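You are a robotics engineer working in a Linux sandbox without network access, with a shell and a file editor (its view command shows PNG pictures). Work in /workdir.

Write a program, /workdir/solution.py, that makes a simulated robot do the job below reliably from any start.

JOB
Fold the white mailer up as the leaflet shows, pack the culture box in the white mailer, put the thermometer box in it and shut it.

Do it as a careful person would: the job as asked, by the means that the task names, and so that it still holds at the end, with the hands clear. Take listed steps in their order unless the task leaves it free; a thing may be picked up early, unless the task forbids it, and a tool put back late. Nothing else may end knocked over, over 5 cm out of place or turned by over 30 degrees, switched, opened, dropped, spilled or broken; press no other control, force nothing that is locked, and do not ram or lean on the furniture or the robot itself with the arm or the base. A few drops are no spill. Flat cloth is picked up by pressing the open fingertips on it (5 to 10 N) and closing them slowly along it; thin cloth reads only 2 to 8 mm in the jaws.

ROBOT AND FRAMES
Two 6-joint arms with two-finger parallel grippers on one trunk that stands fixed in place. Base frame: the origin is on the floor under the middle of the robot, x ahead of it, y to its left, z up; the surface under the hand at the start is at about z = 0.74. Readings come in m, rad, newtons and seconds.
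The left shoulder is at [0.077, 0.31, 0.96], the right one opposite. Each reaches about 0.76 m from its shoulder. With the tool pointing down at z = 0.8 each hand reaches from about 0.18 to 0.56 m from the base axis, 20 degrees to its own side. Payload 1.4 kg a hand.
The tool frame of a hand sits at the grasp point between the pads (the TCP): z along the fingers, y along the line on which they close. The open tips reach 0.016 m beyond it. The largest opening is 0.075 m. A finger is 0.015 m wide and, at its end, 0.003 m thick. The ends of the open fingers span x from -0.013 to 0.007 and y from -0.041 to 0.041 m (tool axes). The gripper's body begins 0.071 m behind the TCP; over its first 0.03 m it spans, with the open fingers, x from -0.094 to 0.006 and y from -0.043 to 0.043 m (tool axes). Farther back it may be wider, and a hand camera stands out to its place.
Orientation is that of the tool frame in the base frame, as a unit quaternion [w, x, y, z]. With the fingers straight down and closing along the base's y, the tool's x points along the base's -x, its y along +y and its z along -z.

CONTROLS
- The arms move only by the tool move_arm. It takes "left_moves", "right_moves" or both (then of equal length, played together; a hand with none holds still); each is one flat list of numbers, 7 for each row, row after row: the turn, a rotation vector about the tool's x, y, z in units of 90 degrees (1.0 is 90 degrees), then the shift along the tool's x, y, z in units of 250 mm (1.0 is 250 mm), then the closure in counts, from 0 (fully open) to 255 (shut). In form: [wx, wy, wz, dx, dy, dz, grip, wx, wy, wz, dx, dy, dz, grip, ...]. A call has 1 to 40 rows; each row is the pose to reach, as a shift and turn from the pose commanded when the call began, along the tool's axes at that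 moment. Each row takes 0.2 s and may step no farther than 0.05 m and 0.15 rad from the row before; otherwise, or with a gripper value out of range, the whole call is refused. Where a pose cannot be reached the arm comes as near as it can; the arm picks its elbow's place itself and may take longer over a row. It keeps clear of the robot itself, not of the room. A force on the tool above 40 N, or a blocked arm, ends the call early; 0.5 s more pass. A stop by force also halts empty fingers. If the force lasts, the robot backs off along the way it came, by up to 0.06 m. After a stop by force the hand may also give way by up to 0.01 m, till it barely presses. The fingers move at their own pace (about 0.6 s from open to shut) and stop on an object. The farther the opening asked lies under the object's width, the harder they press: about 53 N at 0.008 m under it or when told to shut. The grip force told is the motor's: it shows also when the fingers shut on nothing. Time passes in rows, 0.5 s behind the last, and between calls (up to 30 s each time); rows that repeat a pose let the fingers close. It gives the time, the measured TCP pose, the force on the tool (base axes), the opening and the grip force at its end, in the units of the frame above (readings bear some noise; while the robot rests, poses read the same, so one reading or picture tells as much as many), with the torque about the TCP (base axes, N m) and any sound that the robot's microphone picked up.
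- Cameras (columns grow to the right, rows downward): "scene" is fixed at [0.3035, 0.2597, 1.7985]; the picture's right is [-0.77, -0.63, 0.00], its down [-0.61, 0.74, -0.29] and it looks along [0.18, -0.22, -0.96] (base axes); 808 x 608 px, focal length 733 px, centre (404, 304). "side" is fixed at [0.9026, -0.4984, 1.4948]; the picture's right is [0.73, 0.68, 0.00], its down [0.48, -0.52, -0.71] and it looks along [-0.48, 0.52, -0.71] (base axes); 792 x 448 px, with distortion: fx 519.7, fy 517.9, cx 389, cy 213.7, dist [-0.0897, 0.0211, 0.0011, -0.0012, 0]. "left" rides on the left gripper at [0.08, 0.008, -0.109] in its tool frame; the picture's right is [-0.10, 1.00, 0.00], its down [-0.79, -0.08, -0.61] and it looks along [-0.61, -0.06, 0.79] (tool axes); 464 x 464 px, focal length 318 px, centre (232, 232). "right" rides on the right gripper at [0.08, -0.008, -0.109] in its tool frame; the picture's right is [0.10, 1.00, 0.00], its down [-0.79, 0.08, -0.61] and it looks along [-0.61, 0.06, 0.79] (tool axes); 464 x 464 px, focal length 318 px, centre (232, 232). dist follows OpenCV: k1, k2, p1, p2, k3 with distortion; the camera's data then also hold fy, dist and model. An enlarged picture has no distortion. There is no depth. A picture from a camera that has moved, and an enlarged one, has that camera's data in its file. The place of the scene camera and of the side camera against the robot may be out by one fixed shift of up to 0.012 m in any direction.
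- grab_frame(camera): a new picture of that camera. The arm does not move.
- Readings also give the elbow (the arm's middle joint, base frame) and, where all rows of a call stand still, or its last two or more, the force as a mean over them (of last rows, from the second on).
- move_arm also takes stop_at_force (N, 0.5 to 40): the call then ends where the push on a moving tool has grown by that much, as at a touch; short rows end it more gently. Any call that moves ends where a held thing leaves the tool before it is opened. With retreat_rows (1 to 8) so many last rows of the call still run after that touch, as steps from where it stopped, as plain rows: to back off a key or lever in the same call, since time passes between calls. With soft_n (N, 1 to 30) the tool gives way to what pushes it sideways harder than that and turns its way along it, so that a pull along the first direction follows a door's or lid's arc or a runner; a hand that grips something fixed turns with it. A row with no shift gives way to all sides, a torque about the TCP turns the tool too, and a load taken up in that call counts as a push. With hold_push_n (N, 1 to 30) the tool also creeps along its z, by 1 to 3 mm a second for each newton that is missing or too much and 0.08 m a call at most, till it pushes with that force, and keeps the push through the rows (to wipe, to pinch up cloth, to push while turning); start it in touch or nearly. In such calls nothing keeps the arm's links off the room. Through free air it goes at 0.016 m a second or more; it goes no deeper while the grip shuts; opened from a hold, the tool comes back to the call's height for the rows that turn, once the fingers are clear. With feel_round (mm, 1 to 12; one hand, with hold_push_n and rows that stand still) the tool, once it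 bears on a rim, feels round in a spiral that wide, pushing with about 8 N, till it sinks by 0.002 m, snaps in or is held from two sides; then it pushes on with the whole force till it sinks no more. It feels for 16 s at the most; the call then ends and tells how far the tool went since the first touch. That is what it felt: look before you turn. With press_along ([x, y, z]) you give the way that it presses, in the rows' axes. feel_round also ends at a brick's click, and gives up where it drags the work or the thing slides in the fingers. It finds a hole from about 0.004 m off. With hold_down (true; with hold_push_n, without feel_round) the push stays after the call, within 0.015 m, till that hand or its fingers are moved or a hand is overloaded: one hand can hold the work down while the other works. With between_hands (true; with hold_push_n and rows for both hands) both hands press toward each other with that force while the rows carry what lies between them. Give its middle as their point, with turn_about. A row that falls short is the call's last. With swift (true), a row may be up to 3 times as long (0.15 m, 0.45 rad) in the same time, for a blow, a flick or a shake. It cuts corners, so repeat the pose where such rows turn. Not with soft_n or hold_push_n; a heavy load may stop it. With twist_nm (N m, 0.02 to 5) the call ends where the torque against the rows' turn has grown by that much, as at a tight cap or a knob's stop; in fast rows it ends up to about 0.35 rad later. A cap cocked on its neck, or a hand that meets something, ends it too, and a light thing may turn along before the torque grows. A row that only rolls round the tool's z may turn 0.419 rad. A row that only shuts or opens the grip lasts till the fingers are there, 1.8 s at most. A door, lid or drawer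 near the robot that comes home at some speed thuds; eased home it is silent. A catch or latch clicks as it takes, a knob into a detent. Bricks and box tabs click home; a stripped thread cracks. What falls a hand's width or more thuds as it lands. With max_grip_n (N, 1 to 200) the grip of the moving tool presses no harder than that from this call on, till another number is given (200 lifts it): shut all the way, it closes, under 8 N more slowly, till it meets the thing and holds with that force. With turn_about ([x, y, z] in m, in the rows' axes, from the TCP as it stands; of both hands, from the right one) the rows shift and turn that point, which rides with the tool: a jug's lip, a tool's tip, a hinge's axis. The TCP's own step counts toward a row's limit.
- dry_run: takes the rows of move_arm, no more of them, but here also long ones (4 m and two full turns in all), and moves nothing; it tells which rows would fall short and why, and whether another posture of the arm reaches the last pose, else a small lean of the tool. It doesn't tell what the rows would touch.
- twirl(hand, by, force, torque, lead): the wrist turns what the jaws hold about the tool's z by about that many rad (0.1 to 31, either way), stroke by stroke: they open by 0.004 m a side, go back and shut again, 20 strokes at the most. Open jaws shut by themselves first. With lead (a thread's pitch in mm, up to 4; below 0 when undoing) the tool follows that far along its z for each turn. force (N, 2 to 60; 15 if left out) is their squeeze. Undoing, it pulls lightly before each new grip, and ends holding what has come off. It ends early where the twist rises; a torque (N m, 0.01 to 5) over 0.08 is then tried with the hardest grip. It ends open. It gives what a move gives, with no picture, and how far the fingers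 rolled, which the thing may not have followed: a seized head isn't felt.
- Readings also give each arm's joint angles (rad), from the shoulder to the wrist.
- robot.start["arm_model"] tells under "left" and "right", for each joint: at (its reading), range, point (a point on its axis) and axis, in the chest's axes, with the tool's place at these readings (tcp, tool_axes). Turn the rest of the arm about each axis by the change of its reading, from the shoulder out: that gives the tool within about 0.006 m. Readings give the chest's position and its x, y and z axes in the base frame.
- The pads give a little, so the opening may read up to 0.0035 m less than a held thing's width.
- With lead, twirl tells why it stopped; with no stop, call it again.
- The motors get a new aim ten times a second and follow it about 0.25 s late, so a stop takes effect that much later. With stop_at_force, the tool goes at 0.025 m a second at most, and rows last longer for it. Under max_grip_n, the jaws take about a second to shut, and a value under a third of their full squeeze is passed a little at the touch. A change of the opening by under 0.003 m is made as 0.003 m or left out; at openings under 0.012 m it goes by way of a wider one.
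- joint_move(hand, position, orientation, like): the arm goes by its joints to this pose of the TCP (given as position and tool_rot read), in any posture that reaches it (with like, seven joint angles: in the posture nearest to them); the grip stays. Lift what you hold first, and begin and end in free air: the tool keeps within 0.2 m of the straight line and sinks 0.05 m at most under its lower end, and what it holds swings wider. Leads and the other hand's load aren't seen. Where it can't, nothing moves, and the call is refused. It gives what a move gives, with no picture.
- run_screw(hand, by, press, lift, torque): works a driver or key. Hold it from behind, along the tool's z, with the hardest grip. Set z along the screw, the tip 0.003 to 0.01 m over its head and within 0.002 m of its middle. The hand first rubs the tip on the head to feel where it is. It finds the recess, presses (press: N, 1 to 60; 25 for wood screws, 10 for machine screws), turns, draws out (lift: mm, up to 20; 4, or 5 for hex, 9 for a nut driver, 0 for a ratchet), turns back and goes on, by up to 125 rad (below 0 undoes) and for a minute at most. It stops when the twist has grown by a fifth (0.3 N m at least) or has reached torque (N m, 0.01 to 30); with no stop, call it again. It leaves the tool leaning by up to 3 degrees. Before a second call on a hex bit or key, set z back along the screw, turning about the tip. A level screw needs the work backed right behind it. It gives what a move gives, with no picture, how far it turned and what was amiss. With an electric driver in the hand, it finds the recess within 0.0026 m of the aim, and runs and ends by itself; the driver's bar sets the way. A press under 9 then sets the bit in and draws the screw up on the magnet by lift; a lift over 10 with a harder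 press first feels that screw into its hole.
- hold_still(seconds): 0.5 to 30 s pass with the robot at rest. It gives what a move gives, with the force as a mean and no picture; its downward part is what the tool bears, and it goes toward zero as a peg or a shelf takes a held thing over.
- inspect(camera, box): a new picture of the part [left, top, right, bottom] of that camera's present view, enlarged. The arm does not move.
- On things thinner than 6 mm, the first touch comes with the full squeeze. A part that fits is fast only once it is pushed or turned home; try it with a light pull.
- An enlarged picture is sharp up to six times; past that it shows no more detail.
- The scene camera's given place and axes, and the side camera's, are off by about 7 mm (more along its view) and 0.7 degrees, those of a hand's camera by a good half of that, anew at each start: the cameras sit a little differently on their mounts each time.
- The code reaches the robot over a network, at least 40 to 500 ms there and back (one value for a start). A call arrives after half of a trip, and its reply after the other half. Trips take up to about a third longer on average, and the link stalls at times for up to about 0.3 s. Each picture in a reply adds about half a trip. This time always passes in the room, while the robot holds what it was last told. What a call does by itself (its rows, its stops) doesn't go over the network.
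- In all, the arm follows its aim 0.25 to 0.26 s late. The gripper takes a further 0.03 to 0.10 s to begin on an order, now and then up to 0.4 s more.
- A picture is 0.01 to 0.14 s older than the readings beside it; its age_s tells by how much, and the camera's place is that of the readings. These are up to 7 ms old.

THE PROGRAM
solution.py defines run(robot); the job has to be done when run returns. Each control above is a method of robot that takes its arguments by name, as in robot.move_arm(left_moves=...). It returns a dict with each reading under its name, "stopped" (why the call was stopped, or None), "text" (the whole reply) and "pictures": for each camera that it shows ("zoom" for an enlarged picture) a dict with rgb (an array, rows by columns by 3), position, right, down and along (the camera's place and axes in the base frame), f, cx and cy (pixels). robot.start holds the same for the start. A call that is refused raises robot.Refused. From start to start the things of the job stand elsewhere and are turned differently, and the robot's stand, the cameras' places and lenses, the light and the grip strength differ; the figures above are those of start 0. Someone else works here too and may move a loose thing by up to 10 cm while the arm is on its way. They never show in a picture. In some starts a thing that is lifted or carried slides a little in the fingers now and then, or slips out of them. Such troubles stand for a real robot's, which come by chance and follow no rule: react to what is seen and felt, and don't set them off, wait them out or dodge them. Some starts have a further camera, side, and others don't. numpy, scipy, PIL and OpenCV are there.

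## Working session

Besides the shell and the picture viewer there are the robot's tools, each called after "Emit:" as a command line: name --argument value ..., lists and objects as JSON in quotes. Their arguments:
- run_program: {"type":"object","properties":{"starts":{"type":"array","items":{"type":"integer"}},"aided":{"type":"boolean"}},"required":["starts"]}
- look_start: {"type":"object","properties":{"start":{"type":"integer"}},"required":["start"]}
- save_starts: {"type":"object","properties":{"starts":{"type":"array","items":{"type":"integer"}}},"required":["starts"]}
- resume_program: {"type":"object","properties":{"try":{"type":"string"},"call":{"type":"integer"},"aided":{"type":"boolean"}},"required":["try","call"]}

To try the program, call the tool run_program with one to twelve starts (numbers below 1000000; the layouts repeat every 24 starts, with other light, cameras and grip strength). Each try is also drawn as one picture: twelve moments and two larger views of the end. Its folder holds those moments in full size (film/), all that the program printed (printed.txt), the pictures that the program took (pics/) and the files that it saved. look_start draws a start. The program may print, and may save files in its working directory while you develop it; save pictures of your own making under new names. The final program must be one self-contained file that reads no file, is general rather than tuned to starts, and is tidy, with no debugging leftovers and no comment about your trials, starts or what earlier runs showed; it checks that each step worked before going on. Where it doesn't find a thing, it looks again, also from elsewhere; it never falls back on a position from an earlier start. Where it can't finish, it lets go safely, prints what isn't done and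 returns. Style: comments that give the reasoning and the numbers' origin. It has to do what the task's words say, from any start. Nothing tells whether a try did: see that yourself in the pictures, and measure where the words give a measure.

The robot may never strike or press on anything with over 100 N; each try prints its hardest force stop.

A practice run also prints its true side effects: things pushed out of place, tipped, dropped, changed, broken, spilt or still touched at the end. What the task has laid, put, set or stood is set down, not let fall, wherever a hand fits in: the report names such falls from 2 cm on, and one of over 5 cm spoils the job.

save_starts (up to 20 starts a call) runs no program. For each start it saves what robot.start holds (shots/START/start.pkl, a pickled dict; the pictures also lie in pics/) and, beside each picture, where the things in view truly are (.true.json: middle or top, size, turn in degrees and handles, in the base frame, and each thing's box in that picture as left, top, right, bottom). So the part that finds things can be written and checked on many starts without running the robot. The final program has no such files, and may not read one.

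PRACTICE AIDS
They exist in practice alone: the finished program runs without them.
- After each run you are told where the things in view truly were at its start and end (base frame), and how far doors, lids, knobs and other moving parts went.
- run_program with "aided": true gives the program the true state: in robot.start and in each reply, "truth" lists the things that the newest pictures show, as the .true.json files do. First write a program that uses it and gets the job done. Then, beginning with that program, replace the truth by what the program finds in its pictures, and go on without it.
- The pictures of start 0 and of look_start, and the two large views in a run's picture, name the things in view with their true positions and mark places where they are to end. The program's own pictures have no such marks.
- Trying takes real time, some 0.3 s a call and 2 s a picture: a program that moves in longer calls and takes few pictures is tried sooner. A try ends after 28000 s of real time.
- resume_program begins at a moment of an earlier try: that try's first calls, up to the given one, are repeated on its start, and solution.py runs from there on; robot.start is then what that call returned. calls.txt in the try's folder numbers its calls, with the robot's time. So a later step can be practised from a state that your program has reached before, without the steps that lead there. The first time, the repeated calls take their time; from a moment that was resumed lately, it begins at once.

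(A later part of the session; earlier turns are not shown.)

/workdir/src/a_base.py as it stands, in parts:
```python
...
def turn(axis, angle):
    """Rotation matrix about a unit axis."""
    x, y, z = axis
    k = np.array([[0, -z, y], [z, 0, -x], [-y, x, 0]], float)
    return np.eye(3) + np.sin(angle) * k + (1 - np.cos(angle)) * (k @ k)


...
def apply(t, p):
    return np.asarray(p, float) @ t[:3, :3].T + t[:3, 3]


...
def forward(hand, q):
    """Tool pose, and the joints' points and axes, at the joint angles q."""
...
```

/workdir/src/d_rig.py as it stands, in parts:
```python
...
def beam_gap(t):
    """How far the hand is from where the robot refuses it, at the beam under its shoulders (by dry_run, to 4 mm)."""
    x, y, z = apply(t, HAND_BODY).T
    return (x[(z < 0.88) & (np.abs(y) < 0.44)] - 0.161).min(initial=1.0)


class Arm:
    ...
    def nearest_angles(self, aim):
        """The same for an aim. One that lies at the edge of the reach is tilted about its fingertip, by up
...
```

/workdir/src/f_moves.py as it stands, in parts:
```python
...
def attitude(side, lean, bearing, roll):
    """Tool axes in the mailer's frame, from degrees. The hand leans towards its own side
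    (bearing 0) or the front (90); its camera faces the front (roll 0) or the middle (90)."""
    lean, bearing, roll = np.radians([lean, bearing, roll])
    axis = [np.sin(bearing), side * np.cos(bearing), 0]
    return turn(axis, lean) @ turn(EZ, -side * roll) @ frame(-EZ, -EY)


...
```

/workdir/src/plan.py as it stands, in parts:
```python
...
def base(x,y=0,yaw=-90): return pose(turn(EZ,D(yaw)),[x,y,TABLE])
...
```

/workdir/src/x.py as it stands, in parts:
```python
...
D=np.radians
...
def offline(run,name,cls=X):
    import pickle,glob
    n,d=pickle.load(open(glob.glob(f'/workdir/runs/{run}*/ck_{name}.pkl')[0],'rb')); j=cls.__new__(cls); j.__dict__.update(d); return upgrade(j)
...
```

```bash
cd /workdir; sed -n '/^13[4-9] /p;/^14[0-7] /p' runs/102_start253/trace.txt; echo; grep -n crack runs/102_start253/trace.txt | sed -n 8,40p; echo; for r in runs/10[02]_* runs/096_* runs/092_*; do echo $r; grep crack $r/trace.txt | head -8 | tail -6; done; python /tmp/n3.py
```

```text
135 crack221 r[71,-55,72] m[1,-4,-1] p[0,0,0] F[-1,-1,2] w75/0 | 
136 crack222 r[70,-51,12] m[0,-0,-1] p[0,0,0] F[0,-0,2] w75/0 | 
137 crack223 r[71,-54,6] m[1,-3,3] p[0,0,-8] F[1,1,17] w75/0 | 
138 crack227 r[71,-58,4] m[1,-7,1] p[0,0,-8] F[1,-4,16] w68/0 | 
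139 crack228 r[76,-59,-2] m[6,-8,-5] p[0,0,-22] F[-0,-4,29] w58/0 | 
140 crack231 r[74,-58,-1] m[4,-7,-4] p[0,0,-22] F[-1,-2,26] w45/0 | 
141 crack232 r[73,-50,-5] m[3,1,-8] p[0,0,-22] F[-1,1,20] w37/0 | 
142 crack235 r[71,-54,82] m[1,-3,-1] p[0,0,0] F[-2,2,0] w75/0 | 
143 crack237 r[243,-42,172] m[3,3,2] p[0,0,0] F[-1,0,-1] w75/0 | 

96:142 crack235 r[71,-54,82] m[1,-3,-1] p[0,0,0] F[-2,2,0] w75/0 | 
97:143 crack237 r[243,-42,172] m[3,3,2] p[0,0,0] F[-1,0,-1] w75/0 | 
104:158 crack221 r[72,-53,73] m[2,-2,-0] p[0,0,0] F[-2,1,0] w75/0 | 
105:159 crack222 r[71,-52,13] m[1,-1,-0] p[0,0,0] F[0,1,1] w75/0 | 
106:160 crack223 r[71,-54,6] m[1,-3,3] p[0,0,-8] F[2,3,17] w74/0 | 
107:161 crack227 r[70,-56,5] m[0,-5,2] p[0,0,-8] F[1,-4,15] w68/0 | 
108:162 crack228 r[76,-58,-2] m[6,-7,-5] p[0,0,-22] F[-0,-3,28] w58/0 | 
109:163 crack231 r[75,-58,-1] m[5,-7,-4] p[0,0,-22] F[0,-1,25] w45/0 | 
110:164 crack232 r[73,-48,-5] m[3,3,-8] p[0,0,-22] F[-1,1,21] w37/0 | 
111:165 crack235 r[72,-54,82] m[2,-3,-1] p[0,0,0] F[-1,3,-1] w75/0 | 
112:166 crack237 r[243,-42,169] m[3,3,-1] p[0,0,0] F[-0,-1,-1] w75/0 | 
119:181 crack221 r[71,-52,72] m[1,-1,-1] p[0,0,0] F[-2,2,0] w75/0 | 
120:182 crack222 r[71,-52,11] m[1,-1,-2] p[0,0,0] F[-0,-0,0] w75/0 | 
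121:183 crack223 r[71,-53,6] m[1,-2,3] p[0,0,-8] F[2,2,19] w75/0 | 
122:184 crack227 r[72,-59,4] m[2,-8,1] p[0,0,-8] F[1,-3,17] w68/0 | 
123:185 crack228 r[76,-59,-2] m[6,-8,-5] p[0,0,-22] F[-0,-3,28] w58/0 | 
124:186 crack231 r[74,-59,-1] m[4,-8,-4] p[0,0,-22] F[0,-2,26] w45/0 | 
125:187 crack232 r[73,-49,-5] m[3,2,-8] p[0,0,-22] F[-1,1,21] w37/0 | 
126:188 crack235 r[72,-55,82] m[2,-4,-1] p[0,0,0] F[-1,1,-1] w75/0 | 
127:189 crack237 r[244,-43,169] m[4,2,-1] p[0,0,0] F[0,-0,-1] w75/0 | 
134:204 crack221 r[71,-51,73] m[1,-0,-0] p[0,0,0] F[-2,2,-0] w75/0 | 
135:205 crack222 r[71,-53,12] m[1,-2,-1] p[0,0,0] F[0,0,2] w75/0 | 
136:206 crack223 r[71,-54,5] m[1,-3,2] p[0,0,-8] F[1,2,18] w75/0 | 
137:207 crack227 r[71,-57,5] m[1,-6,2] p[0,0,-8] F[2,-5,16] w68/0 | yaw=-90
138:208 crack228 r[76,-58,-2] m[6,-7,-5] p[0,0,-22] F[-1,-3,28] w56/0 | 
139:209 crack231 r[75,-59,-2] m[5,-8,-5] p[0,0,-22] F[1,-2,27] w43/0 | X=352
140:210 crack232 r[73,-49,-5] m[3,2,-8] p[0,0,-22] F[-1,0,21] w35/0 | 
141:211 crack235 r[72,-82,31] m[0,0,0] p[0,0,0] F[0,-1,5] w74/0 | 

runs/100_start247
159 crack221 r[71,-52,6] m[1,-1,3] p[0,0,-8] F[1,2,16] w75/0 | 
160 crack225 r[72,-56,5] m[2,-5,2] p[0,0,-8] F[1,-3,13] w68/0 | 
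161 crack226 r[76,-62,-1] m[6,-11,-4] p[0,0,-22] F[0,-2,27] w65/12 | 
162 crack229 r[75,-61,-0] m[5,-10,-3] p[0,0,-22] F[0,-4,26] w65/11 | front=6
163 crack230 r[73,-57,0] m[3,-6,-3] p[0,0,-22] F[-2,-0,22] w58/23 | front=46
164 crack233 r[70,-51,84] m[-0,-0,1] p[0,0,0] F[-2,2,1] w75/0 | front=20 X=392
runs/100_start251
139 crack221 r[72,-53,6] m[2,-2,3] p[0,0,-8] F[-0,2,18] w75/0 | 
140 crack225 r[73,-58,4] m[3,-7,1] p[0,0,-8] F[1,-4,16] w68/0 | 
141 crack226 r[76,-62,-0] m[6,-11,-3] p[0,0,-22] F[1,-4,29] w67/7 | 
142 crack229 r[75,-60,0] m[5,-9,-3] p[0,0,-22] F[1,-4,26] w64/12 | front=6
143 crack230 r[73,-51,-5] m[3,-0,-8] p[0,0,-22] F[-0,-2,21] w45/0 | front=10
144 crack233 r[70,-51,84] m[0,-0,1] p[0,0,0] F[-2,2,0] w75/0 | 
runs/100_start253
131 crack221 r[72,-53,6] m[2,-2,3] p[0,0,-8] F[2,2,18] w75/0 | 
132 crack225 r[72,-58,4] m[2,-7,1] p[0,0,-8] F[2,-3,16] w69/0 | 
134 crack226 r[72,-93,4] m[0,0,0] p[0,0,0] F[2,-3,9] w68/0 | 
144 crack219 r[71,-53,74] m[1,-2,1] p[0,0,0] F[-2,2,-0] w75/0 | 
145 crack220 r[70,-53,12] m[0,-2,-1] p[0,0,0] F[1,0,2] w75/0 | 
146 crack220 r[71,-51,12] m[1,-0,-1] p[0,0,0] F[-0,-0,1] w75/0 | 
runs/100_start254
133 crack221 r[71,-54,6] m[1,-3,3] p[0,0,-8] F[0,1,16] w75/0 | 
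134 crack225 r[72,-59,4] m[2,-8,1] p[0,0,-8] F[0,-3,14] w68/0 | 
135 crack226 r[74,-65,-2] m[4,-14,-5] p[0,0,-22] F[-0,-3,27] w64/6 | 
136 crack229 r[73,-65,-1] m[3,-14,-4] p[0,0,-22] F[-0,-2,25] w62/17 | front=7
137 crack230 r[73,-58,-0] m[3,-7,-3] p[0,0,-22] F[-0,-1,22] w59/10 | front=46
138 crack233 r[71,-55,82] m[1,-4,-1] p[0,0,0] F[-1,2,0] w75/0 | front=19
runs/102_start251
138 crack223 r[71,-52,7] m[1,-1,4] p[0,0,-8] F[1,1,17] w74/0 | 
139 crack227 r[71,-56,5] m[1,-5,2] p[0,0,-8] F[2,-4,14] w69/2 | 
140 crack228 r[76,-60,-0] m[6,-9,-3] p[0,0,-22] F[0,-3,27] w66/11 | 
141 crack231 r[75,-60,-0] m[5,-9,-3] p[0,0,-22] F[-0,-4,28] w66/10 | front=6
142 crack232 r[72,-49,-5] m[2,2,-8] p[0,0,-22] F[-0,-0,20] w44/0 | front=7
143 crack235 r[72,-84,31] m[0,0,0] p[0,0,0] F[0,0,-0] w70/0 | 
runs/102_start253
137 crack223 r[71,-54,6] m[1,-3,3] p[0,0,-8] F[1,1,17] w75/0 | 
138 crack227 r[71,-58,4] m[1,-7,1] p[0,0,-8] F[1,-4,16] w68/0 | 
139 crack228 r[76,-59,-2] m[6,-8,-5] p[0,0,-22] F[-0,-4,29] w58/0 | 
140 crack231 r[74,-58,-1] m[4,-7,-4] p[0,0,-22] F[-1,-2,26] w45/0 | 
141 crack232 r[73,-50,-5] m[3,1,-8] p[0,0,-22] F[-1,1,20] w37/0 | 
142 crack235 r[71,-54,82] m[1,-3,-1] p[0,0,0] F[-2,2,0] w75/0 | 
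runs/102_start255
129 crack223 r[70,-53,6] m[0,-2,3] p[0,0,-8] F[1,1,16] w75/0 | 
130 crack227 r[71,-58,4] m[1,-7,1] p[0,0,-8] F[2,-5,15] w68/0 | 
131 crack228 r[74,-62,-2] m[4,-11,-5] p[0,0,-22] F[-1,-2,26] w64/7 | 
132 crack231 r[74,-62,-2] m[4,-11,-5] p[0,0,-22] F[-0,-4,27] w63/10 | front=6
133 crack232 r[72,-58,-1] m[2,-7,-4] p[0,0,-22] F[-1,-2,22] w59/9 | front=46
134 crack235 r[72,-54,83] m[2,-3,0] p[0,0,0] F[-0,2,-0] w75/0 | front=18
runs/102_start256
127 crack222 r[68,-50,15] m[-2,1,2] p[0,0,0] F[2,-2,1] w75/0 | 
128 crack222 r[69,-52,14] m[-1,-1,1] p[0,0,0] F[-0,0,2] w75/0 | 
129 crack223 r[70,-56,3] m[-0,-5,0] p[0,0,-8] F[1,2,14] w75/0 | 
130 crack227 r[71,-59,3] m[1,-8,-0] p[0,0,-8] F[2,-2,12] w69/0 | 
131 crack228 r[73,-67,-5] m[3,-16,-8] p[0,0,-22] F[-0,-2,25] w65/10 | 
132 crack231 r[73,-66,-3] m[3,-15,-6] p[0,0,-22] F[-2,-3,24] w65/9 | front=7
runs/096_start247
runs/096_start249
132 crack221 r[72,-52,6] m[2,-1,3] p[0,0,-8] F[2,2,16] w75/0 | 
133 crack225 r[71,-57,4] m[1,-6,1] p[0,0,-8] F[-0,-4,15] w68/0 | 
134 crack226 r[77,-63,-2] m[7,-12,-5] p[0,0,-22] F[1,-3,26] w66/6 | 
135 crack229 r[76,-60,-1] m[6,-9,-4] p[0,0,-22] F[0,-4,26] w64/10 | front=6
136 crack230 r[73,-57,-0] m[3,-6,-3] p[0,0,-22] F[1,-2,22] w59/7 | front=46
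137 crack233 r[71,-54,83] m[1,-3,-0] p[0,0,0] F[-1,2,-1] w75/0 | front=17
runs/096_start251
runs/096_start252
107 crack221 r[71,-53,4] m[1,-2,1] p[0,0,-8] F[-0,-3,15] w75/0 | 
108 crack225 r[71,-53,4] m[1,-2,1] p[0,0,-8] F[1,-3,12] w70/6 | 
109 crack226 r[77,-58,-2] m[7,-7,-5] p[0,0,-22] F[0,-3,27] w70/6 | 
110 crack229 r[76,-55,-0] m[6,-4,-3] p[0,0,-22] F[1,-4,26] w70/6 | front=7
111 crack230 r[72,-49,0] m[2,2,-3] p[0,0,-22] F[-1,-0,24] w65/5 | front=52
112 crack233 r[71,-54,83] m[1,-3,-0] p[0,0,0] F[-2,2,1] w75/0 | front=23
runs/092_start216
174 crack212 r[71,-52,6] m[1,-1,3] p[0,0,-8] F[1,2,14] w75/0 | 
175 crack216 r[72,-56,5] m[2,-5,2] p[0,0,-8] F[1,-3,13] w68/0 | 
176 crack217 r[76,-62,-2] m[6,-11,-5] p[0,0,-22] F[0,-2,27] w67/6 | 
177 crack220 r[75,-60,-1] m[5,-9,-4] p[0,0,-22] F[0,-3,26] w65/10 | front=6
178 crack221 r[73,-56,-0] m[3,-5,-3] p[0,0,-22] F[-1,-1,22] w59/9 | front=46
179 crack224 r[70,-51,84] m[0,0,1] p[0,0,0] F[-2,2,0] w75/0 | front=18 X=378
runs/092_start217
139 crack211 r[71,-49,14] m[1,2,1] p[0,0,0] F[2,-2,1] w75/0 | 
140 crack212 r[71,-53,5] m[1,-2,2] p[0,0,-8] F[2,1,15] w75/0 | 
141 crack216 r[72,-59,3] m[2,-8,-0] p[0,0,-8] F[1,-4,13] w68/0 | 
142 crack217 r[75,-65,-4] m[5,-14,-7] p[0,0,-22] F[-1,-2,26] w63/11 | 
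143 crack220 r[74,-65,-2] m[4,-14,-5] p[0,0,-22] F[-0,-3,24] w63/10 | front=7
144 crack221 r[73,-58,-1] m[3,-7,-4] p[0,0,-22] F[-2,1,21] w59/10 | front=46
runs/092_start222
137 crack212 r[71,-53,6] m[1,-2,3] p[0,0,-8] F[1,3,14] w74/0 | 
138 crack216 r[72,-56,5] m[2,-5,2] p[0,0,-8] F[0,-2,14] w68/3 | 
139 crack217 r[76,-64,-2] m[6,-13,-5] p[0,0,-22] F[-1,-1,25] w66/8 | X=384
140 crack220 r[76,-63,-2] m[6,-12,-5] p[0,0,-22] F[-1,-3,26] w66/6 | front=6
141 crack221 r[74,-51,-6] m[4,-0,-9] p[0,0,-22] F[-1,1,19] w45/0 | front=13 X=386
142 crack224 r[71,-54,84] m[1,-3,1] p[0,0,0] F[-2,3,-0] w75/0 | 
[356.3   3.8 740. ] 0.355
[  4.4   9.8  -1.2  18.6   2.3 125.7   0.    0.7   0.3  10.2  10.6  -0.   -2.6  -1.5  -0.3  -1.4  -1.9  -1.1  -1.  -12.9   2.5   0.3  -2.1   0.8]
[30, 25, 20, 15, 10, 5, 0, 0, 0, 0]
-3.5 0 gap 35 min [195.9  -5.2 873.5] rail tip [276.3 -55.1 743.2] {'j4': ((183.0), (-99.0), (1021.0)), 'grip': ((212.0), (-90.0), (957.0))} [ 48.8  23.7 133.5   4.9  80.7 -45.2]
-3.5 8 gap 22 min [183.3 -10.9 835.7] rail tip [250.9 -77.6 726.5] {'j4': ((182.0), (-100.0), (1013.0)), 'grip': ((206.0), (-66.0), (836.0))} [ 48.8  25.7 135.    7.8  79.6 -44.2]
-3.5 15 gap 9 min [169.8 -23.1 817.9] f+2 tip [228.3 -97.9 715.1] {'j4': ((181.0), (-101.0), (1006.0)), 'grip': ((193.0), (-80.0), (827.0))} [ 48.8  27.5 136.3  10.3  78.6 -43.4]
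-3.5 22 gap -5 min [156.2 -36.4 808.9] f+2 tip [ 205.4 -118.4  706.7] {'j4': ((180.0), (-102.0), (999.0)), 'grip': ((179.0), (-93.0), (819.0))} [ 48.8  29.3 137.6  12.8  77.5 -42.5]
10 0 gap 63 min [224.3   2.5 865.4] f+2 tip [277.  -56.  749.7] {'j4': ((238.0), (-81.0), (1037.0)), 'grip': ((248.0), (-50.0), (866.0))} [ 42.7  28.6 122.   21.6  69.7 -49.3]
10 8 gap 53 min [214.2  -7.4 849.9] f+2 tip [259.9 -73.5 735.3] {'j4': ((238.0), (-81.0), (1025.0)), 'grip': ((238.0), (-60.0), (853.0))} [ 42.7  30.6 123.4  22.9  70.1 -48.9]
10 15 gap 43 min [ 203.9 -117.6  812.7] f+2 tip [244.5 -89.2 724.6] {'j4': ((236.0), (-83.0), (943.0)), 'grip': ((228.0), (-70.0), (842.0))} [ 42.7  32.4 124.6  24.1  70.5 -48.6]
10 22 gap 29 min [ 189.9 -112.7  725.8] f+tip tip [ 228.9 -105.2  715.5] {'j4': ((231.0), (-87.0), (933.0)), 'grip': ((219.0), (-79.0), (832.0))} [ 42.7  34.2 125.8  25.2  70.9 -48.2]
25 0 gap 81 min [241.5 -66.9 769.4] f+tip tip [279.3 -57.2 756.6] {'j4': ((302.0), (-66.0), (967.0)), 'grip': ((282.0), (-48.0), (878.0))} [ 37.2  38.1 106.7  41.4  59.6 -55.6]
25 8 gap 75 min [236.1 -78.5 754.4] f+tip tip [273.7 -69.2 740.8] {'j4': ((299.0), (-68.0), (953.0)), 'grip': ((278.0), (-54.0), (862.0))} [ 37.2  40.1 107.8  40.5  61.6 -55.8]
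25 15 gap 70 min [230.9 -89.1 742. ] f+tip tip [268.3 -80.1 727.7] {'j4': ((296.0), (-70.0), (940.0)), 'grip': ((273.0), (-59.0), (848.0))} [ 37.2  41.9 108.8  39.7  63.3 -56. ]
25 22 gap 64 min [ 225.3 -100.1  730.3] f+tip tip [262.5 -91.4 715.3] {'j4': ((293.0), (-73.0), (928.0)), 'grip': ((268.0), (-65.0), (835.0))} [ 37.2  43.6 109.7  38.9  65.  -56.2]
42 0 gap 90 min [251.4 -68.5 786.9] f+tip tip [283.7 -58.5 763.8] {'j4': ((367.0), (-57.0), (954.0)), 'grip': ((325.0), (-44.0), (880.0))} [ 32.5  53.1  85.7  66.3  51.2 -64.7]
42 8 gap 95 min [255.8 -76.5 762.8] f+tip tip [288.8 -65.9 740.8] {'j4': ((366.0), (-58.0), (936.0)), 'grip': ((324.0), (-47.0), (859.0))} [ 32.5  55.   86.4  62.7  54.1 -65.6]
42 15 gap 99 min [259.6 -83.8 742.3] f+tip tip [293.  -72.7 721.3] {'j4': ((364.0), (-59.0), (920.0)), 'grip': ((324.0), (-50.0), (840.0))} [ 32.5  56.8  87.1  59.6  56.7 -66.4]
42 22 gap 102 min [263.3 -91.4 722.2] f+tip tip [297.1 -79.8 702.2] {'j4': ((362.0), (-60.0), (905.0)), 'grip': ((323.0), (-53.0), (822.0))} [ 32.5  58.5  87.7  56.5  59.3 -67.1]
```

```bash
cd /workdir; cat src/a_base.py src/b_model.py
```

```text
"""Folds the white mailer as its leaflet shows, packs the culture box and the thermometer box, and shuts it.

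The flat blank is found first and serves as the target on which both arms and all cameras are
calibrated. It is then pushed square before the robot and folded: front and back wall up, ears in,
side walls over till their tabs click. The boxes go in while the wings are still out of the way;
then tuck and wings are folded, and the lid is shut. A jointed model of the mailer is fitted to
pictures after each step, and a step that has not come right is done again.
"""
import copy
import re

import cv2
import numpy as np
from scipy.optimize import least_squares
from scipy.spatial.transform import Rotation

HANDS = ("left", "right")
SIDE = {"left": 1.0, "right": -1.0}
OTHER = {"left": "right", "right": "left"}
EX, EY, EZ = np.eye(3)
TABLE = 0.74


def unit(v):
    v = np.asarray(v, float)
    return v / np.linalg.norm(v)


def turn(axis, angle):
    """Rotation matrix about a unit axis."""
    x, y, z = axis
    k = np.array([[0, -z, y], [z, 0, -x], [-y, x, 0]], float)
    return np.eye(3) + np.sin(angle) * k + (1 - np.cos(angle)) * (k @ k)


def rotmat(v):
    a = np.linalg.norm(v)
    return turn(np.asarray(v) / a, a) if a > 1e-12 else np.eye(3)


def rotvec(r):
    return Rotation.from_matrix(r).as_rotvec()


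def pose(r=None, p=None):
    t = np.eye(4)
    if r is not None:
        t[:3, :3] = r
    if p is not None:
        t[:3, 3] = p
    return t


def inv(t):
    return pose(t[:3, :3].T, -t[:3, :3].T @ t[:3, 3])


def apply(t, p):
    return np.asarray(p, float) @ t[:3, :3].T + t[:3, 3]


def twist(v):
    """Pose from six numbers: a rotation vector and a shift."""
    return pose(rotmat(v[:3]), v[3:6])


def about(point, axis, angle):
    r = turn(axis, angle)
    return pose(r, np.asarray(point, float) - r @ point)


def frame(z, x):
    """Tool axes with the fingers along z and the camera's side towards x."""
    z = unit(z)
    x = unit(np.asarray(x, float) - z * np.dot(x, z))
    return np.stack([x, np.cross(z, x), z], 1)


def blend(a, b, s):
    r = a[:3, :3] @ rotmat(s * rotvec(a[:3, :3].T @ b[:3, :3]))
    return pose(r, a[:3, 3] + s * (b[:3, 3] - a[:3, 3]))


def apart(a, b):
    """Distance and angle between two poses."""
    c = (np.trace(a[:3, :3].T @ b[:3, :3]) - 1) / 2
    return np.linalg.norm(a[:3, 3] - b[:3, 3]), np.arccos(np.clip(c, -1, 1))


def wrap(a):
    return (a + np.pi) % (2 * np.pi) - np.pi


# ---------------------------------------------------------------- the arms
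# The links are those of robot.start["arm_model"], turned to the joint angles
# Q_REF: upper arm upright, forearm level, fingers straight down.
Q_REF = np.array([0, 0, np.pi / 2, np.pi / 2, np.pi / 2, 0])
Q_MIN = np.array([-2.583, -1.536, 0.035, -1.536, 0.035, -2.059])
Q_MAX = np.array([3.019, 2.059, 3.054, 1.536, 3.107, 2.059])
R_DOWN = np.diag([-1.0, 1.0, -1.0])
WRIST_IN_TOOL = np.array([-0.044, 0.0, -0.1663])
UPPER, FORE, FORE_BEND = 0.264, np.hypot(0.245, 0.06), np.arctan2(0.06, 0.245)


def joint_lines(hand):
    s = SIDE[hand]
    points = np.array([[0.06, 0.3 * s, 0.96], [0.08, 0.3 * s, 0.96], [0.08, 0.3 * s, 1.224],
                       [0.325, 0.3 * s, 1.284], [0.325, 0.3 * s, 1.21], [0.325, 0.3 * s, 1.21]])
    axes = np.array([-s * EZ, EY, EY, EY, s * EX, s * EZ])
    return points, axes


LINES = {hand: joint_lines(hand) for hand in HANDS}


def forward(hand, q):
    """Tool pose, and the joints' points and axes, at the joint angles q."""
    points, axes = LINES[hand]
    r, p = np.eye(3), np.zeros(3)
    pts, axs = np.zeros((6, 3)), np.zeros((6, 3))
    for i in range(6):
        pts[i], axs[i] = r @ points[i] + p, r @ axes[i]
        r = r @ turn(axes[i], q[i] - Q_REF[i])
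        p = pts[i] - r @ points[i]
    r = r @ R_DOWN
    return pose(r, pts[5] - r @ WRIST_IN_TOOL), pts, axs


def inverse(hand, t):
    """Joint angles (elbow up) for a tool pose, and the least margin to a limit in rad."""
    s = SIDE[hand]
    w = apply(t, WRIST_IN_TOOL) - LINES[hand][0][0]
    yaw = np.arctan2(w[1], w[0])
    m = turn(EZ, -yaw) @ t[:3, :3] @ R_DOWN
    pitch = np.arctan2(m[0, 2], m[2, 2])
    lean = -np.arcsin(np.clip(m[1, 2], -1, 1))
    roll = np.arctan2(m[1, 0], m[1, 1])
    x = np.hypot(w[0], w[1]) - 0.02 + 0.074 * np.sin(pitch)
    z = w[2] + 0.074 * np.cos(pitch)
    d = np.hypot(x, z)
    spare = UPPER + FORE - d
    d = np.clip(d, 0.02, UPPER + FORE - 1e-6)
    q2 = np.arctan2(x, z) - np.arccos((UPPER ** 2 + d * d - FORE ** 2) / (2 * UPPER * d))
    q3 = np.pi - np.arccos((UPPER ** 2 + FORE ** 2 - d * d) / (2 * UPPER * FORE)) + FORE_BEND
    q = np.array([-s * yaw, q2, q3, pitch - q2 - q3 + np.pi, s * lean + np.pi / 2, s * roll])
    # A stretched elbow counts as a limit too: 0.01 m of spare reach is worth 0.1 rad.
    return q, min((q - Q_MIN).min(), (Q_MAX - q).min(), 10 * spare)
from a_base import *


# -------------------------------------------------------------- the mailer
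# Mailer frame: origin in the middle of the floor panel's underside, x along the
# floor, y towards the lid. The outline (mm) was traced from a rectified picture
# of the blank. Each panel is a stiff plate; its crease lies at half thickness.
BOARD = 0.003
FRONT_Y, SIDE_X, WALL = 0.0615, 0.1033, 0.063


def both_halves(half):
    """A polygon that is symmetric about x = 0, from its half at x > 0."""
    return half + [(-x, y) for x, y in reversed(half)]


def make_panels():
    """name: (parent, point on the crease, crease axis, outline), all in the flat blank."""
    notch = [(11.1, -124.7), (9.8, -119.4), (5.9, -115.4), (1.5, -114.0)]
    table = {
        "floor": (None, (0, 0), EX, both_halves([(103.3, -61.5), (103.3, 61.5)])),
        "front": ("floor", (0, -61.5), -EX, both_halves(notch[::-1] + [(101, -124.7), (101, -61.5)])),
        "back": ("floor", (0, 61.5), EX, both_halves([(101, 61.5), (101, 125.5)])),
        "lid": ("back", (0, 124.5), EX, both_halves([(93, 124.5), (93, 245.5)])),
        "tuck": ("lid", (0, 244.1), EX, both_halves(
            [(87.6, 244.1), (87.7, 280), (86, 288.4), (81.3, 295.3), (74.2, 300.1), (66, 302)])),
    }
    ear = [(100, 65.1), (154, 65.1), (157.9, 69), (157.9, 106.8), (133, 120.6), (100, 122.6)]
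    tab = [(234.9, 20.3), (238, 22.5), (238, 42.3), (234.9, 44.6), (234.9, 55.9), (173, 58.7)]
    wing = [(92.2, 128.2), (101.5, 129.3), (110.3, 133.4), (119.3, 140.3), (128.9, 150.7),
            (146.6, 178.5), (146.5, 219), (92.2, 238.6)]
    outer = [(103.3, 61.5), (109.7, 63.2), (167.5, 63.2)]
    for s in (1, -1):
        for name, parent, x, outline in [
                ("outer", "floor", 103.3, outer + [(x, -y) for x, y in outer[::-1]]),
                ("top", ("outer", s), 166.3, [(166.3, 58.7), (173, 58.7), (173, -58.7), (166.3, -58.7)]),
                ("inner", ("top", s), 173.0, tab + [(x, -y) for x, y in tab[::-1]]),
                ("front ear", "front", 100.0, [(x, -y) for x, y in ear]),
                ("back ear", "back", 100.0, ear),
                ("wing", "lid", 92.2, wing)]:
            table[name, s] = (parent, (s * x, 0), -s * EY, [(s * x, y) for x, y in outline])
    panels = {}
    for name, (parent, point, axis, outline) in table.items():
        outline = np.array(outline, float) / 1000
        after = np.roll(outline, -1, 0)
        if np.sum(outline[:, 0] * after[:, 1] - outline[:, 1] * after[:, 0]) < 0:
            outline = outline[::-1]
        panels[name] = (parent, np.array([point[0] / 1000, point[1] / 1000, BOARD / 2]), axis, outline)
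    return panels


PANELS = make_panels()
CREASES = [name for name in PANELS if name != "floor"]
SLOTS = [np.array([(x - 2.3, y + 13), (x + 2.3, y + 13), (x + 2.3, y - 13), (x - 2.3, y - 13)]) / 1000
         for x in (-97.2, 97.2) for y in (-32.5, 32.5)]


def panel_poses(base, angles):
    """For each panel, the pose that takes points of the flat blank to their places."""
    poses = {"floor": base}
    for name in CREASES:
        parent, point, axis, _ = PANELS[name]
        a = angles.get(name, 0.0)
        poses[name] = poses[parent] @ about(point, axis, a) if a else poses[parent]
    return poses


def panel_corners(base, angles):
    return [apply(t, np.pad(PANELS[name][3], ((0, 0), (0, 1)))) for name, t in panel_poses(base, angles).items()]


def inside(outline, pts):
    """Which of the points (..., 2) lie inside a polygon."""
    x, y = pts[..., 0], pts[..., 1]
    result = np.zeros(x.shape, bool)
    for (x0, y0), (x1, y1) in zip(outline, np.roll(outline, -1, 0)):
        if y0 != y1:
            result ^= ((y0 > y) != (y1 > y)) & (x < x0 + (y - y0) * (x1 - x0) / (y1 - y0))
    return result


def along_outline(outline, step):
    """Evenly spread points on a polygon, with the outward normals."""
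    pts, normals = [], []
    for a, b in zip(outline, np.roll(outline, -1, 0)):
        length = np.linalg.norm(b - a)
        if length < 0.004:
            continue
        n = max(1, int(round(length / step)))
        pts += [a + (b - a) * (i + 0.5) / n for i in range(n)]
        normals += [np.array([b[1] - a[1], a[0] - b[0]]) / length] * n
    return np.array(pts), np.array(normals)


def blank_outline(step):
    """Points and outward normals on the rim of the flat blank's upper face, slots included."""
    found = [along_outline(p[3], step) for p in PANELS.values()] + [along_outline(s, step) for s in SLOTS]
    pts, normals = (np.concatenate(c) for c in zip(*found))
    free = np.ones(len(pts), bool)
    for p in PANELS.values():
        free &= ~inside(p[3], pts + 0.0035 * normals)
    for s in SLOTS:
        free |= inside(s, pts + 0.0035 * normals)
    pts, normals = pts[free], normals[free]
    return np.c_[pts, np.full(len(pts), BOARD)], np.c_[normals, np.zeros(len(pts))]


# --------------------------------------------------------------- the hands
TIP_Z, OPEN = 0.016, 0.075


def box_corners(xs, ys, zs):
    return np.array([(x, y, z) for x in xs for y in ys for z in zs], float)


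def hand_parts(opening):
    """Convex pieces of a hand (tool frame), measured in pictures of it from three sides."""
    h = 500 * opening
    parts = []
    for s in (1, -1):
        # A finger is a wedge: (x from, x to, z, thickness) in mm.
        cuts = [(-6, 6.5, 16, 3), (-26, 6.5, -7, 7.5), (-66, 7, -42, 18), (-97, 7, -64, 24), (-97, 7, -73, 24)]
        for pair in zip(cuts, cuts[1:]):
            parts.append(np.concatenate([box_corners((a, b), (s * h, s * (h + t)), (z,)) for a, b, z, t in pair]))
    parts.append(box_corners((-98, 8), (-max(49, h + 24), max(49, h + 24)), (-96, -71)))
    parts.append(box_corners((-92, -12), (-32, 32), (-150, -96)))
    parts.append(box_corners((-78, -10), (-38, 38), (-215, -150)))
    parts.append(box_corners((-14, 80), (-14, 14), (-128, -114)))
    parts.append(box_corners((72, 108), (-22, 22), (-140, -104)))
    return [p / 1000 for p in parts]


HAND_BODY = np.concatenate(hand_parts(OPEN))
```

```bash
cd /workdir; cp -r src bak/src_102; grep -h "While" runs/08[789]*/printed.txt runs/09*/printed.txt runs/10*/printed.txt | cut -c1-110 | sort | uniq -c | sort -rn
cat > /tmp/n5.py <<'E'
import sys; sys.path.insert(0,'/workdir/src')
from x import *
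j=offline('102_start253','laid'); print(j.base[:3,3]*1000,j.goal); arm=j.arms['right']
side=1; outward=np.array([0,-1.,0]); upright=attitude(1,18,0,-90); finger=-side*np.sign(upright[:,1]@outward)
for deg in (-3.5,3,10):
  for s in (0,.1,.2,.3,.4):
    aim=j.at(1,(70,-51,3),turn(np.cross(outward,EZ),D(deg))@upright,69,finger,(0,22*s,-22))
    q,_=arm.nearest_angles(aim); t,pts,axes=forward('right',q); lead=np.cross(axes,apply(t,[0,aim.y,TIP_Z])-pts)@aim.push/arm.STIFFNESS
    print(deg,s,round(beam_gap(forward('right',q+lead)[0])*1000))
E
python /tmp/n5.py; for r in runs/10[02]_* runs/096_* runs/092_*; do echo $r; grep crack $r/trace.txt | grep 'p\[0,-\?0,-22\]\|p\[-0,-\?0,-22\]' | tail -9; done | cut -c1-120 | head -70
```

```text
     13 While laying the blank out: left hand out of reach, approached as far as the arm can
     11 While laying the blank out: right hand out of reach, approached as far as the arm can
      4 While shutting the lid: the right hand is held up
      4 While raising the front wall: the front wall's crease has not broken
      4 While raising the front wall: right hand out of reach, approached as far as the arm can
      2 While raising the front wall: stopped in row 2 (right hand): the force on the tool passed its limit at 40 N (t
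      2 While packing the culture box: the mailer does not look as it should
      1 While putting the mailer back: the right hand has missed the front wall
      1 While packing the culture box: the culture box has come down on something
      1 While packing the culture box: the culture box cannot be packed from where it lies
      1 While packing the culture box: the culture box cannot be gripped where it lies
      1 While moving the culture box aside: the culture box is not between the fingers
      1 While moving the culture box aside: the culture box cannot be gripped where it lies
      1 While lifting the lid: the wing's crease has not broken
      1 While folding the tuck: the finger has slipped on the tuck
[350.3  -2.8 740. ] 0.355
-3.5 0 -11
-3.5 0.1 -1
-3.5 0.2 9
-3.5 0.3 19
-3.5 0.4 28
3 0 8
3 0.1 17
3 0.2 27
3 0.3 38
3 0.4 49
10 0 28
10 0.1 39
10 0.2 49
10 0.3 60
10 0.4 70
runs/100_start247
204 crack226 r[87,189,-8] m[8,-8,-11] p[0,0,-22] F[1,-5,27] w70/7 | 
205 crack229 r[81,187,-8] m[2,-10,-11] p[0,0,-22] F[2,-5,26] w68/11 | wR=5
206 crack230 r[81,193,-5] m[2,-4,-8] p[0,0,-22] F[0,1,22] w57/5 | wR=52
371 crack226 r[176,-12,-1] m[9,-7,-4] p[0,0,-22] F[2,-2,27] w63/12 | 
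372 crack229 r[175,-9,-0] m[8,-4,-3] p[0,0,-22] F[2,-3,26] w63/12 | iR=5
373 crack230 r[170,-5,4] m[3,-0,1] p[0,0,-22] F[2,-0,24] w61/9 | tR=3 iR=36 feR=87
429 crack226 l[-175,-11,-2] m[-8,-6,-5] p[0,0,-22] F[-2,-2,26] w65/8 | 
430 crack229 l[-173,-10,-1] m[-6,-5,-4] p[0,0,-22] F[-2,-2,26] w65/8 | tL=2 iL=5
431 crack230 l[-171,-6,1] m[-4,-1,-2] p[0,0,-22] F[-1,0,23] w59/7 | iL=38
runs/100_start251
203 crack226 r[90,190,-6] m[11,-7,-9] p[0,0,-22] F[2,-6,28] w60/12 | X=387
204 crack229 r[90,191,-6] m[11,-6,-9] p[0,0,-22] F[3,-7,26] w60/10 | wR=7
205 crack230 r[90,197,-1] m[11,-0,-4] p[0,0,-22] F[2,-2,26] w50/6 | wR=45
373 crack226 r[176,-10,-0] m[9,-5,-3] p[0,0,-22] F[1,-2,28] w62/8 | Y=-7
374 crack229 r[176,-9,0] m[9,-4,-3] p[0,0,-22] F[4,-4,27] w62/7 | iR=6
375 crack230 r[172,-5,4] m[5,0,1] p[0,0,-22] F[1,-1,25] w59/7 | iR=37 feR=84
431 crack226 l[-177,-11,-2] m[-10,-6,-5] p[0,0,-22] F[-1,-2,26] w62/10 | 
432 crack229 l[-176,-9,-0] m[-9,-4,-3] p[0,0,-22] F[-1,-2,26] w62/9 | iL=6
433 crack230 l[-172,-7,2] m[-5,-2,-1] p[0,0,-22] F[-1,-0,24] w58/6 | iL=38
runs/100_start253
runs/100_start254
181 crack226 r[82,186,-10] m[3,-11,-13] p[0,0,-22] F[1,-4,25] w67/6 | 
182 crack229 r[78,185,-9] m[-1,-12,-12] p[0,0,-22] F[2,-5,25] w65/12 | wR=4
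183 crack230 r[80,193,-6] m[1,-4,-9] p[0,0,-22] F[1,-2,23] w55/5 | wR=49
348 crack226 r[172,-12,-2] m[5,-7,-5] p[0,0,-22] F[2,-2,25] w62/12 | 
349 crack229 r[171,-11,-2] m[4,-6,-5] p[0,0,-22] F[2,-1,24] w61/11 | iR=6
350 crack230 r[168,-6,2] m[1,-1,-1] p[0,0,-22] F[2,0,25] w60/4 | tR=2 iR=35 feR=84
487 crack226 l[-177,-10,1] m[-10,-5,-2] p[0,0,-22] F[-3,-4,29] w62/12 | 
488 crack229 l[-177,-9,2] m[-10,-4,-1] p[0,0,-22] F[-4,-5,30] w62/12 | iL=6
489 crack230 l[-171,-7,4] m[-4,-2,1] p[0,0,-22] F[-1,-2,27] w61/4 | tL=4 iL=35
runs/102_start251
208 crack228 r[90,187,-7] m[11,-10,-10] p[0,0,-22] F[3,-6,28] w61/12 | 
209 crack231 r[88,187,-5] m[9,-10,-8] p[0,0,-22] F[4,-7,29] w61/10 | wR=7
210 crack232 r[88,194,-1] m[9,-3,-4] p[0,0,-22] F[1,-2,25] w52/4 | wR=48
383 crack228 r[176,-8,0] m[9,-3,-3] p[0,0,-22] F[3,-2,29] w61/8 | Y=-9
384 crack231 r[177,-8,1] m[10,-3,-2] p[0,0,-22] F[4,-4,28] w61/7 | iR=6
385 crack232 r[174,-4,4] m[7,1,1] p[0,0,-22] F[1,-1,24] w58/8 | iR=37 feR=83
444 crack228 l[-176,-9,-1] m[-9,-4,-4] p[0,0,-22] F[-2,-2,29] w62/12 | 
445 crack231 l[-176,-10,-1] m[-9,-5,-4] p[0,0,-22] F[-1,-4,28] w62/12 | iL=6
446 crack232 l[-171,-7,3] m[-4,-2,-0] p[0,0,-22] F[-0,-0,24] w60/7 | tL=2 iL=36
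runs/102_start253
162 crack228 r[76,-58,-2] m[6,-7,-5] p[0,0,-22] F[-0,-3,28] w58/0 | 
163 crack231 r[75,-58,-1] m[5,-7,-4] p[0,0,-22] F[0,-1,25] w45/0 | 
164 crack232 r[73,-48,-5] m[3,3,-8] p[0,0,-22] F[-1,1,21] w37/0 | 
185 crack228 r[76,-59,-2] m[6,-8,-5] p[0,0,-22] F[-0,-3,28] w58/0 | 
186 crack231 r[74,-59,-1] m[4,-8,-4] p[0,0,-22] F[0,-2,26] w45/0 | 
187 crack232 r[73,-49,-5] m[3,2,-8] p[0,0,-22] F[-1,1,21] w37/0 | 
208 crack228 r[76,-58,-2] m[6,-7,-5] p[0,0,-22] F[-1,-3,28] w56/0 | 
209 crack231 r[75,-59,-2] m[5,-8,-5] p[0,0,-22] F[1,-2,27] w43/0 | X=352
210 crack232 r[73,-49,-5] m[3,2,-8] p[0,0,-22] F[-1,0,21] w35/0 | 
runs/102_start255
176 crack228 r[87,183,-9] m[8,-14,-12] p[0,0,-22] F[2,-7,29] w63/10 | 
177 crack231 r[86,183,-10] m[7,-14,-13] p[0,0,-22] F[2,-6,27] w63/9 | wR=6
178 crack232 r[88,188,-7] m[9,-9,-10] p[0,0,-22] F[0,2,24] w52/5 | wR=48
350 crack228 r[175,-15,-3] m[8,-10,-6] p[0,0,-22] F[1,-2,28] w62/11 | Y=-7
351 crack231 r[175,-13,-1] m[8,-8,-4] p[0,0,-22] F[3,-3,26] w62/10 | iR=6
352 crack232 r[170,-9,2] m[3,-4,-1] p[0,0,-22] F[0,-0,25] w60/7 | tR=2 iR=36 feR=86
410 crack228 l[-174,-10,-4] m[-7,-5,-7] p[0,0,-22] F[-0,-2,26] w64/7 | 
411 crack231 l[-172,-10,-3] m[-5,-5,-6] p[0,0,-22] F[-2,-1,24] w64/7 | iL=5
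412 crack232 l[-166,-5,1] m[1,-0,-2] p[0,0,-22] F[-0,0,25] w62/7 | tL=7 iL=32
runs/102_start256
178 crack228 r[87,187,-13] m[8,-10,-16] p[0,0,-22] F[1,-1,24] w54/12 | wR=2
179 crack231 r[90,186,-13] m[11,-11,-16] p[0,0,-22] F[1,-2,24] w54/10 | wR=8
180 crack232 r[85,194,-7] m[6,-3,-10] p[0,0,-22] F[1,1,24] w50/7 | wR=46
353 crack228 r[173,-14,-4] m[6,-9,-7] p[0,0,-22] F[1,-1,25] w61/11 | 
354 crack231 r[173,-13,-3] m[6,-8,-6] p[0,0,-22] F[1,-1,25] w60/11 | iR=6
355 crack232 r[170,-9,-0] m[3,-4,-3] p[0,0,-22] F[-0,1,21] w58/6 | iR=38 feR=85
413 crack228 l[-175,-10,-1] m[-8,-5,-4] p[0,0,-22] F[-3,-3,28] w63/12 | 
414 crack231 l[-175,-10,-1] m[-8,-5,-4] p[0,0,-22] F[-2,-2,28] w63/11 | iL=6
```

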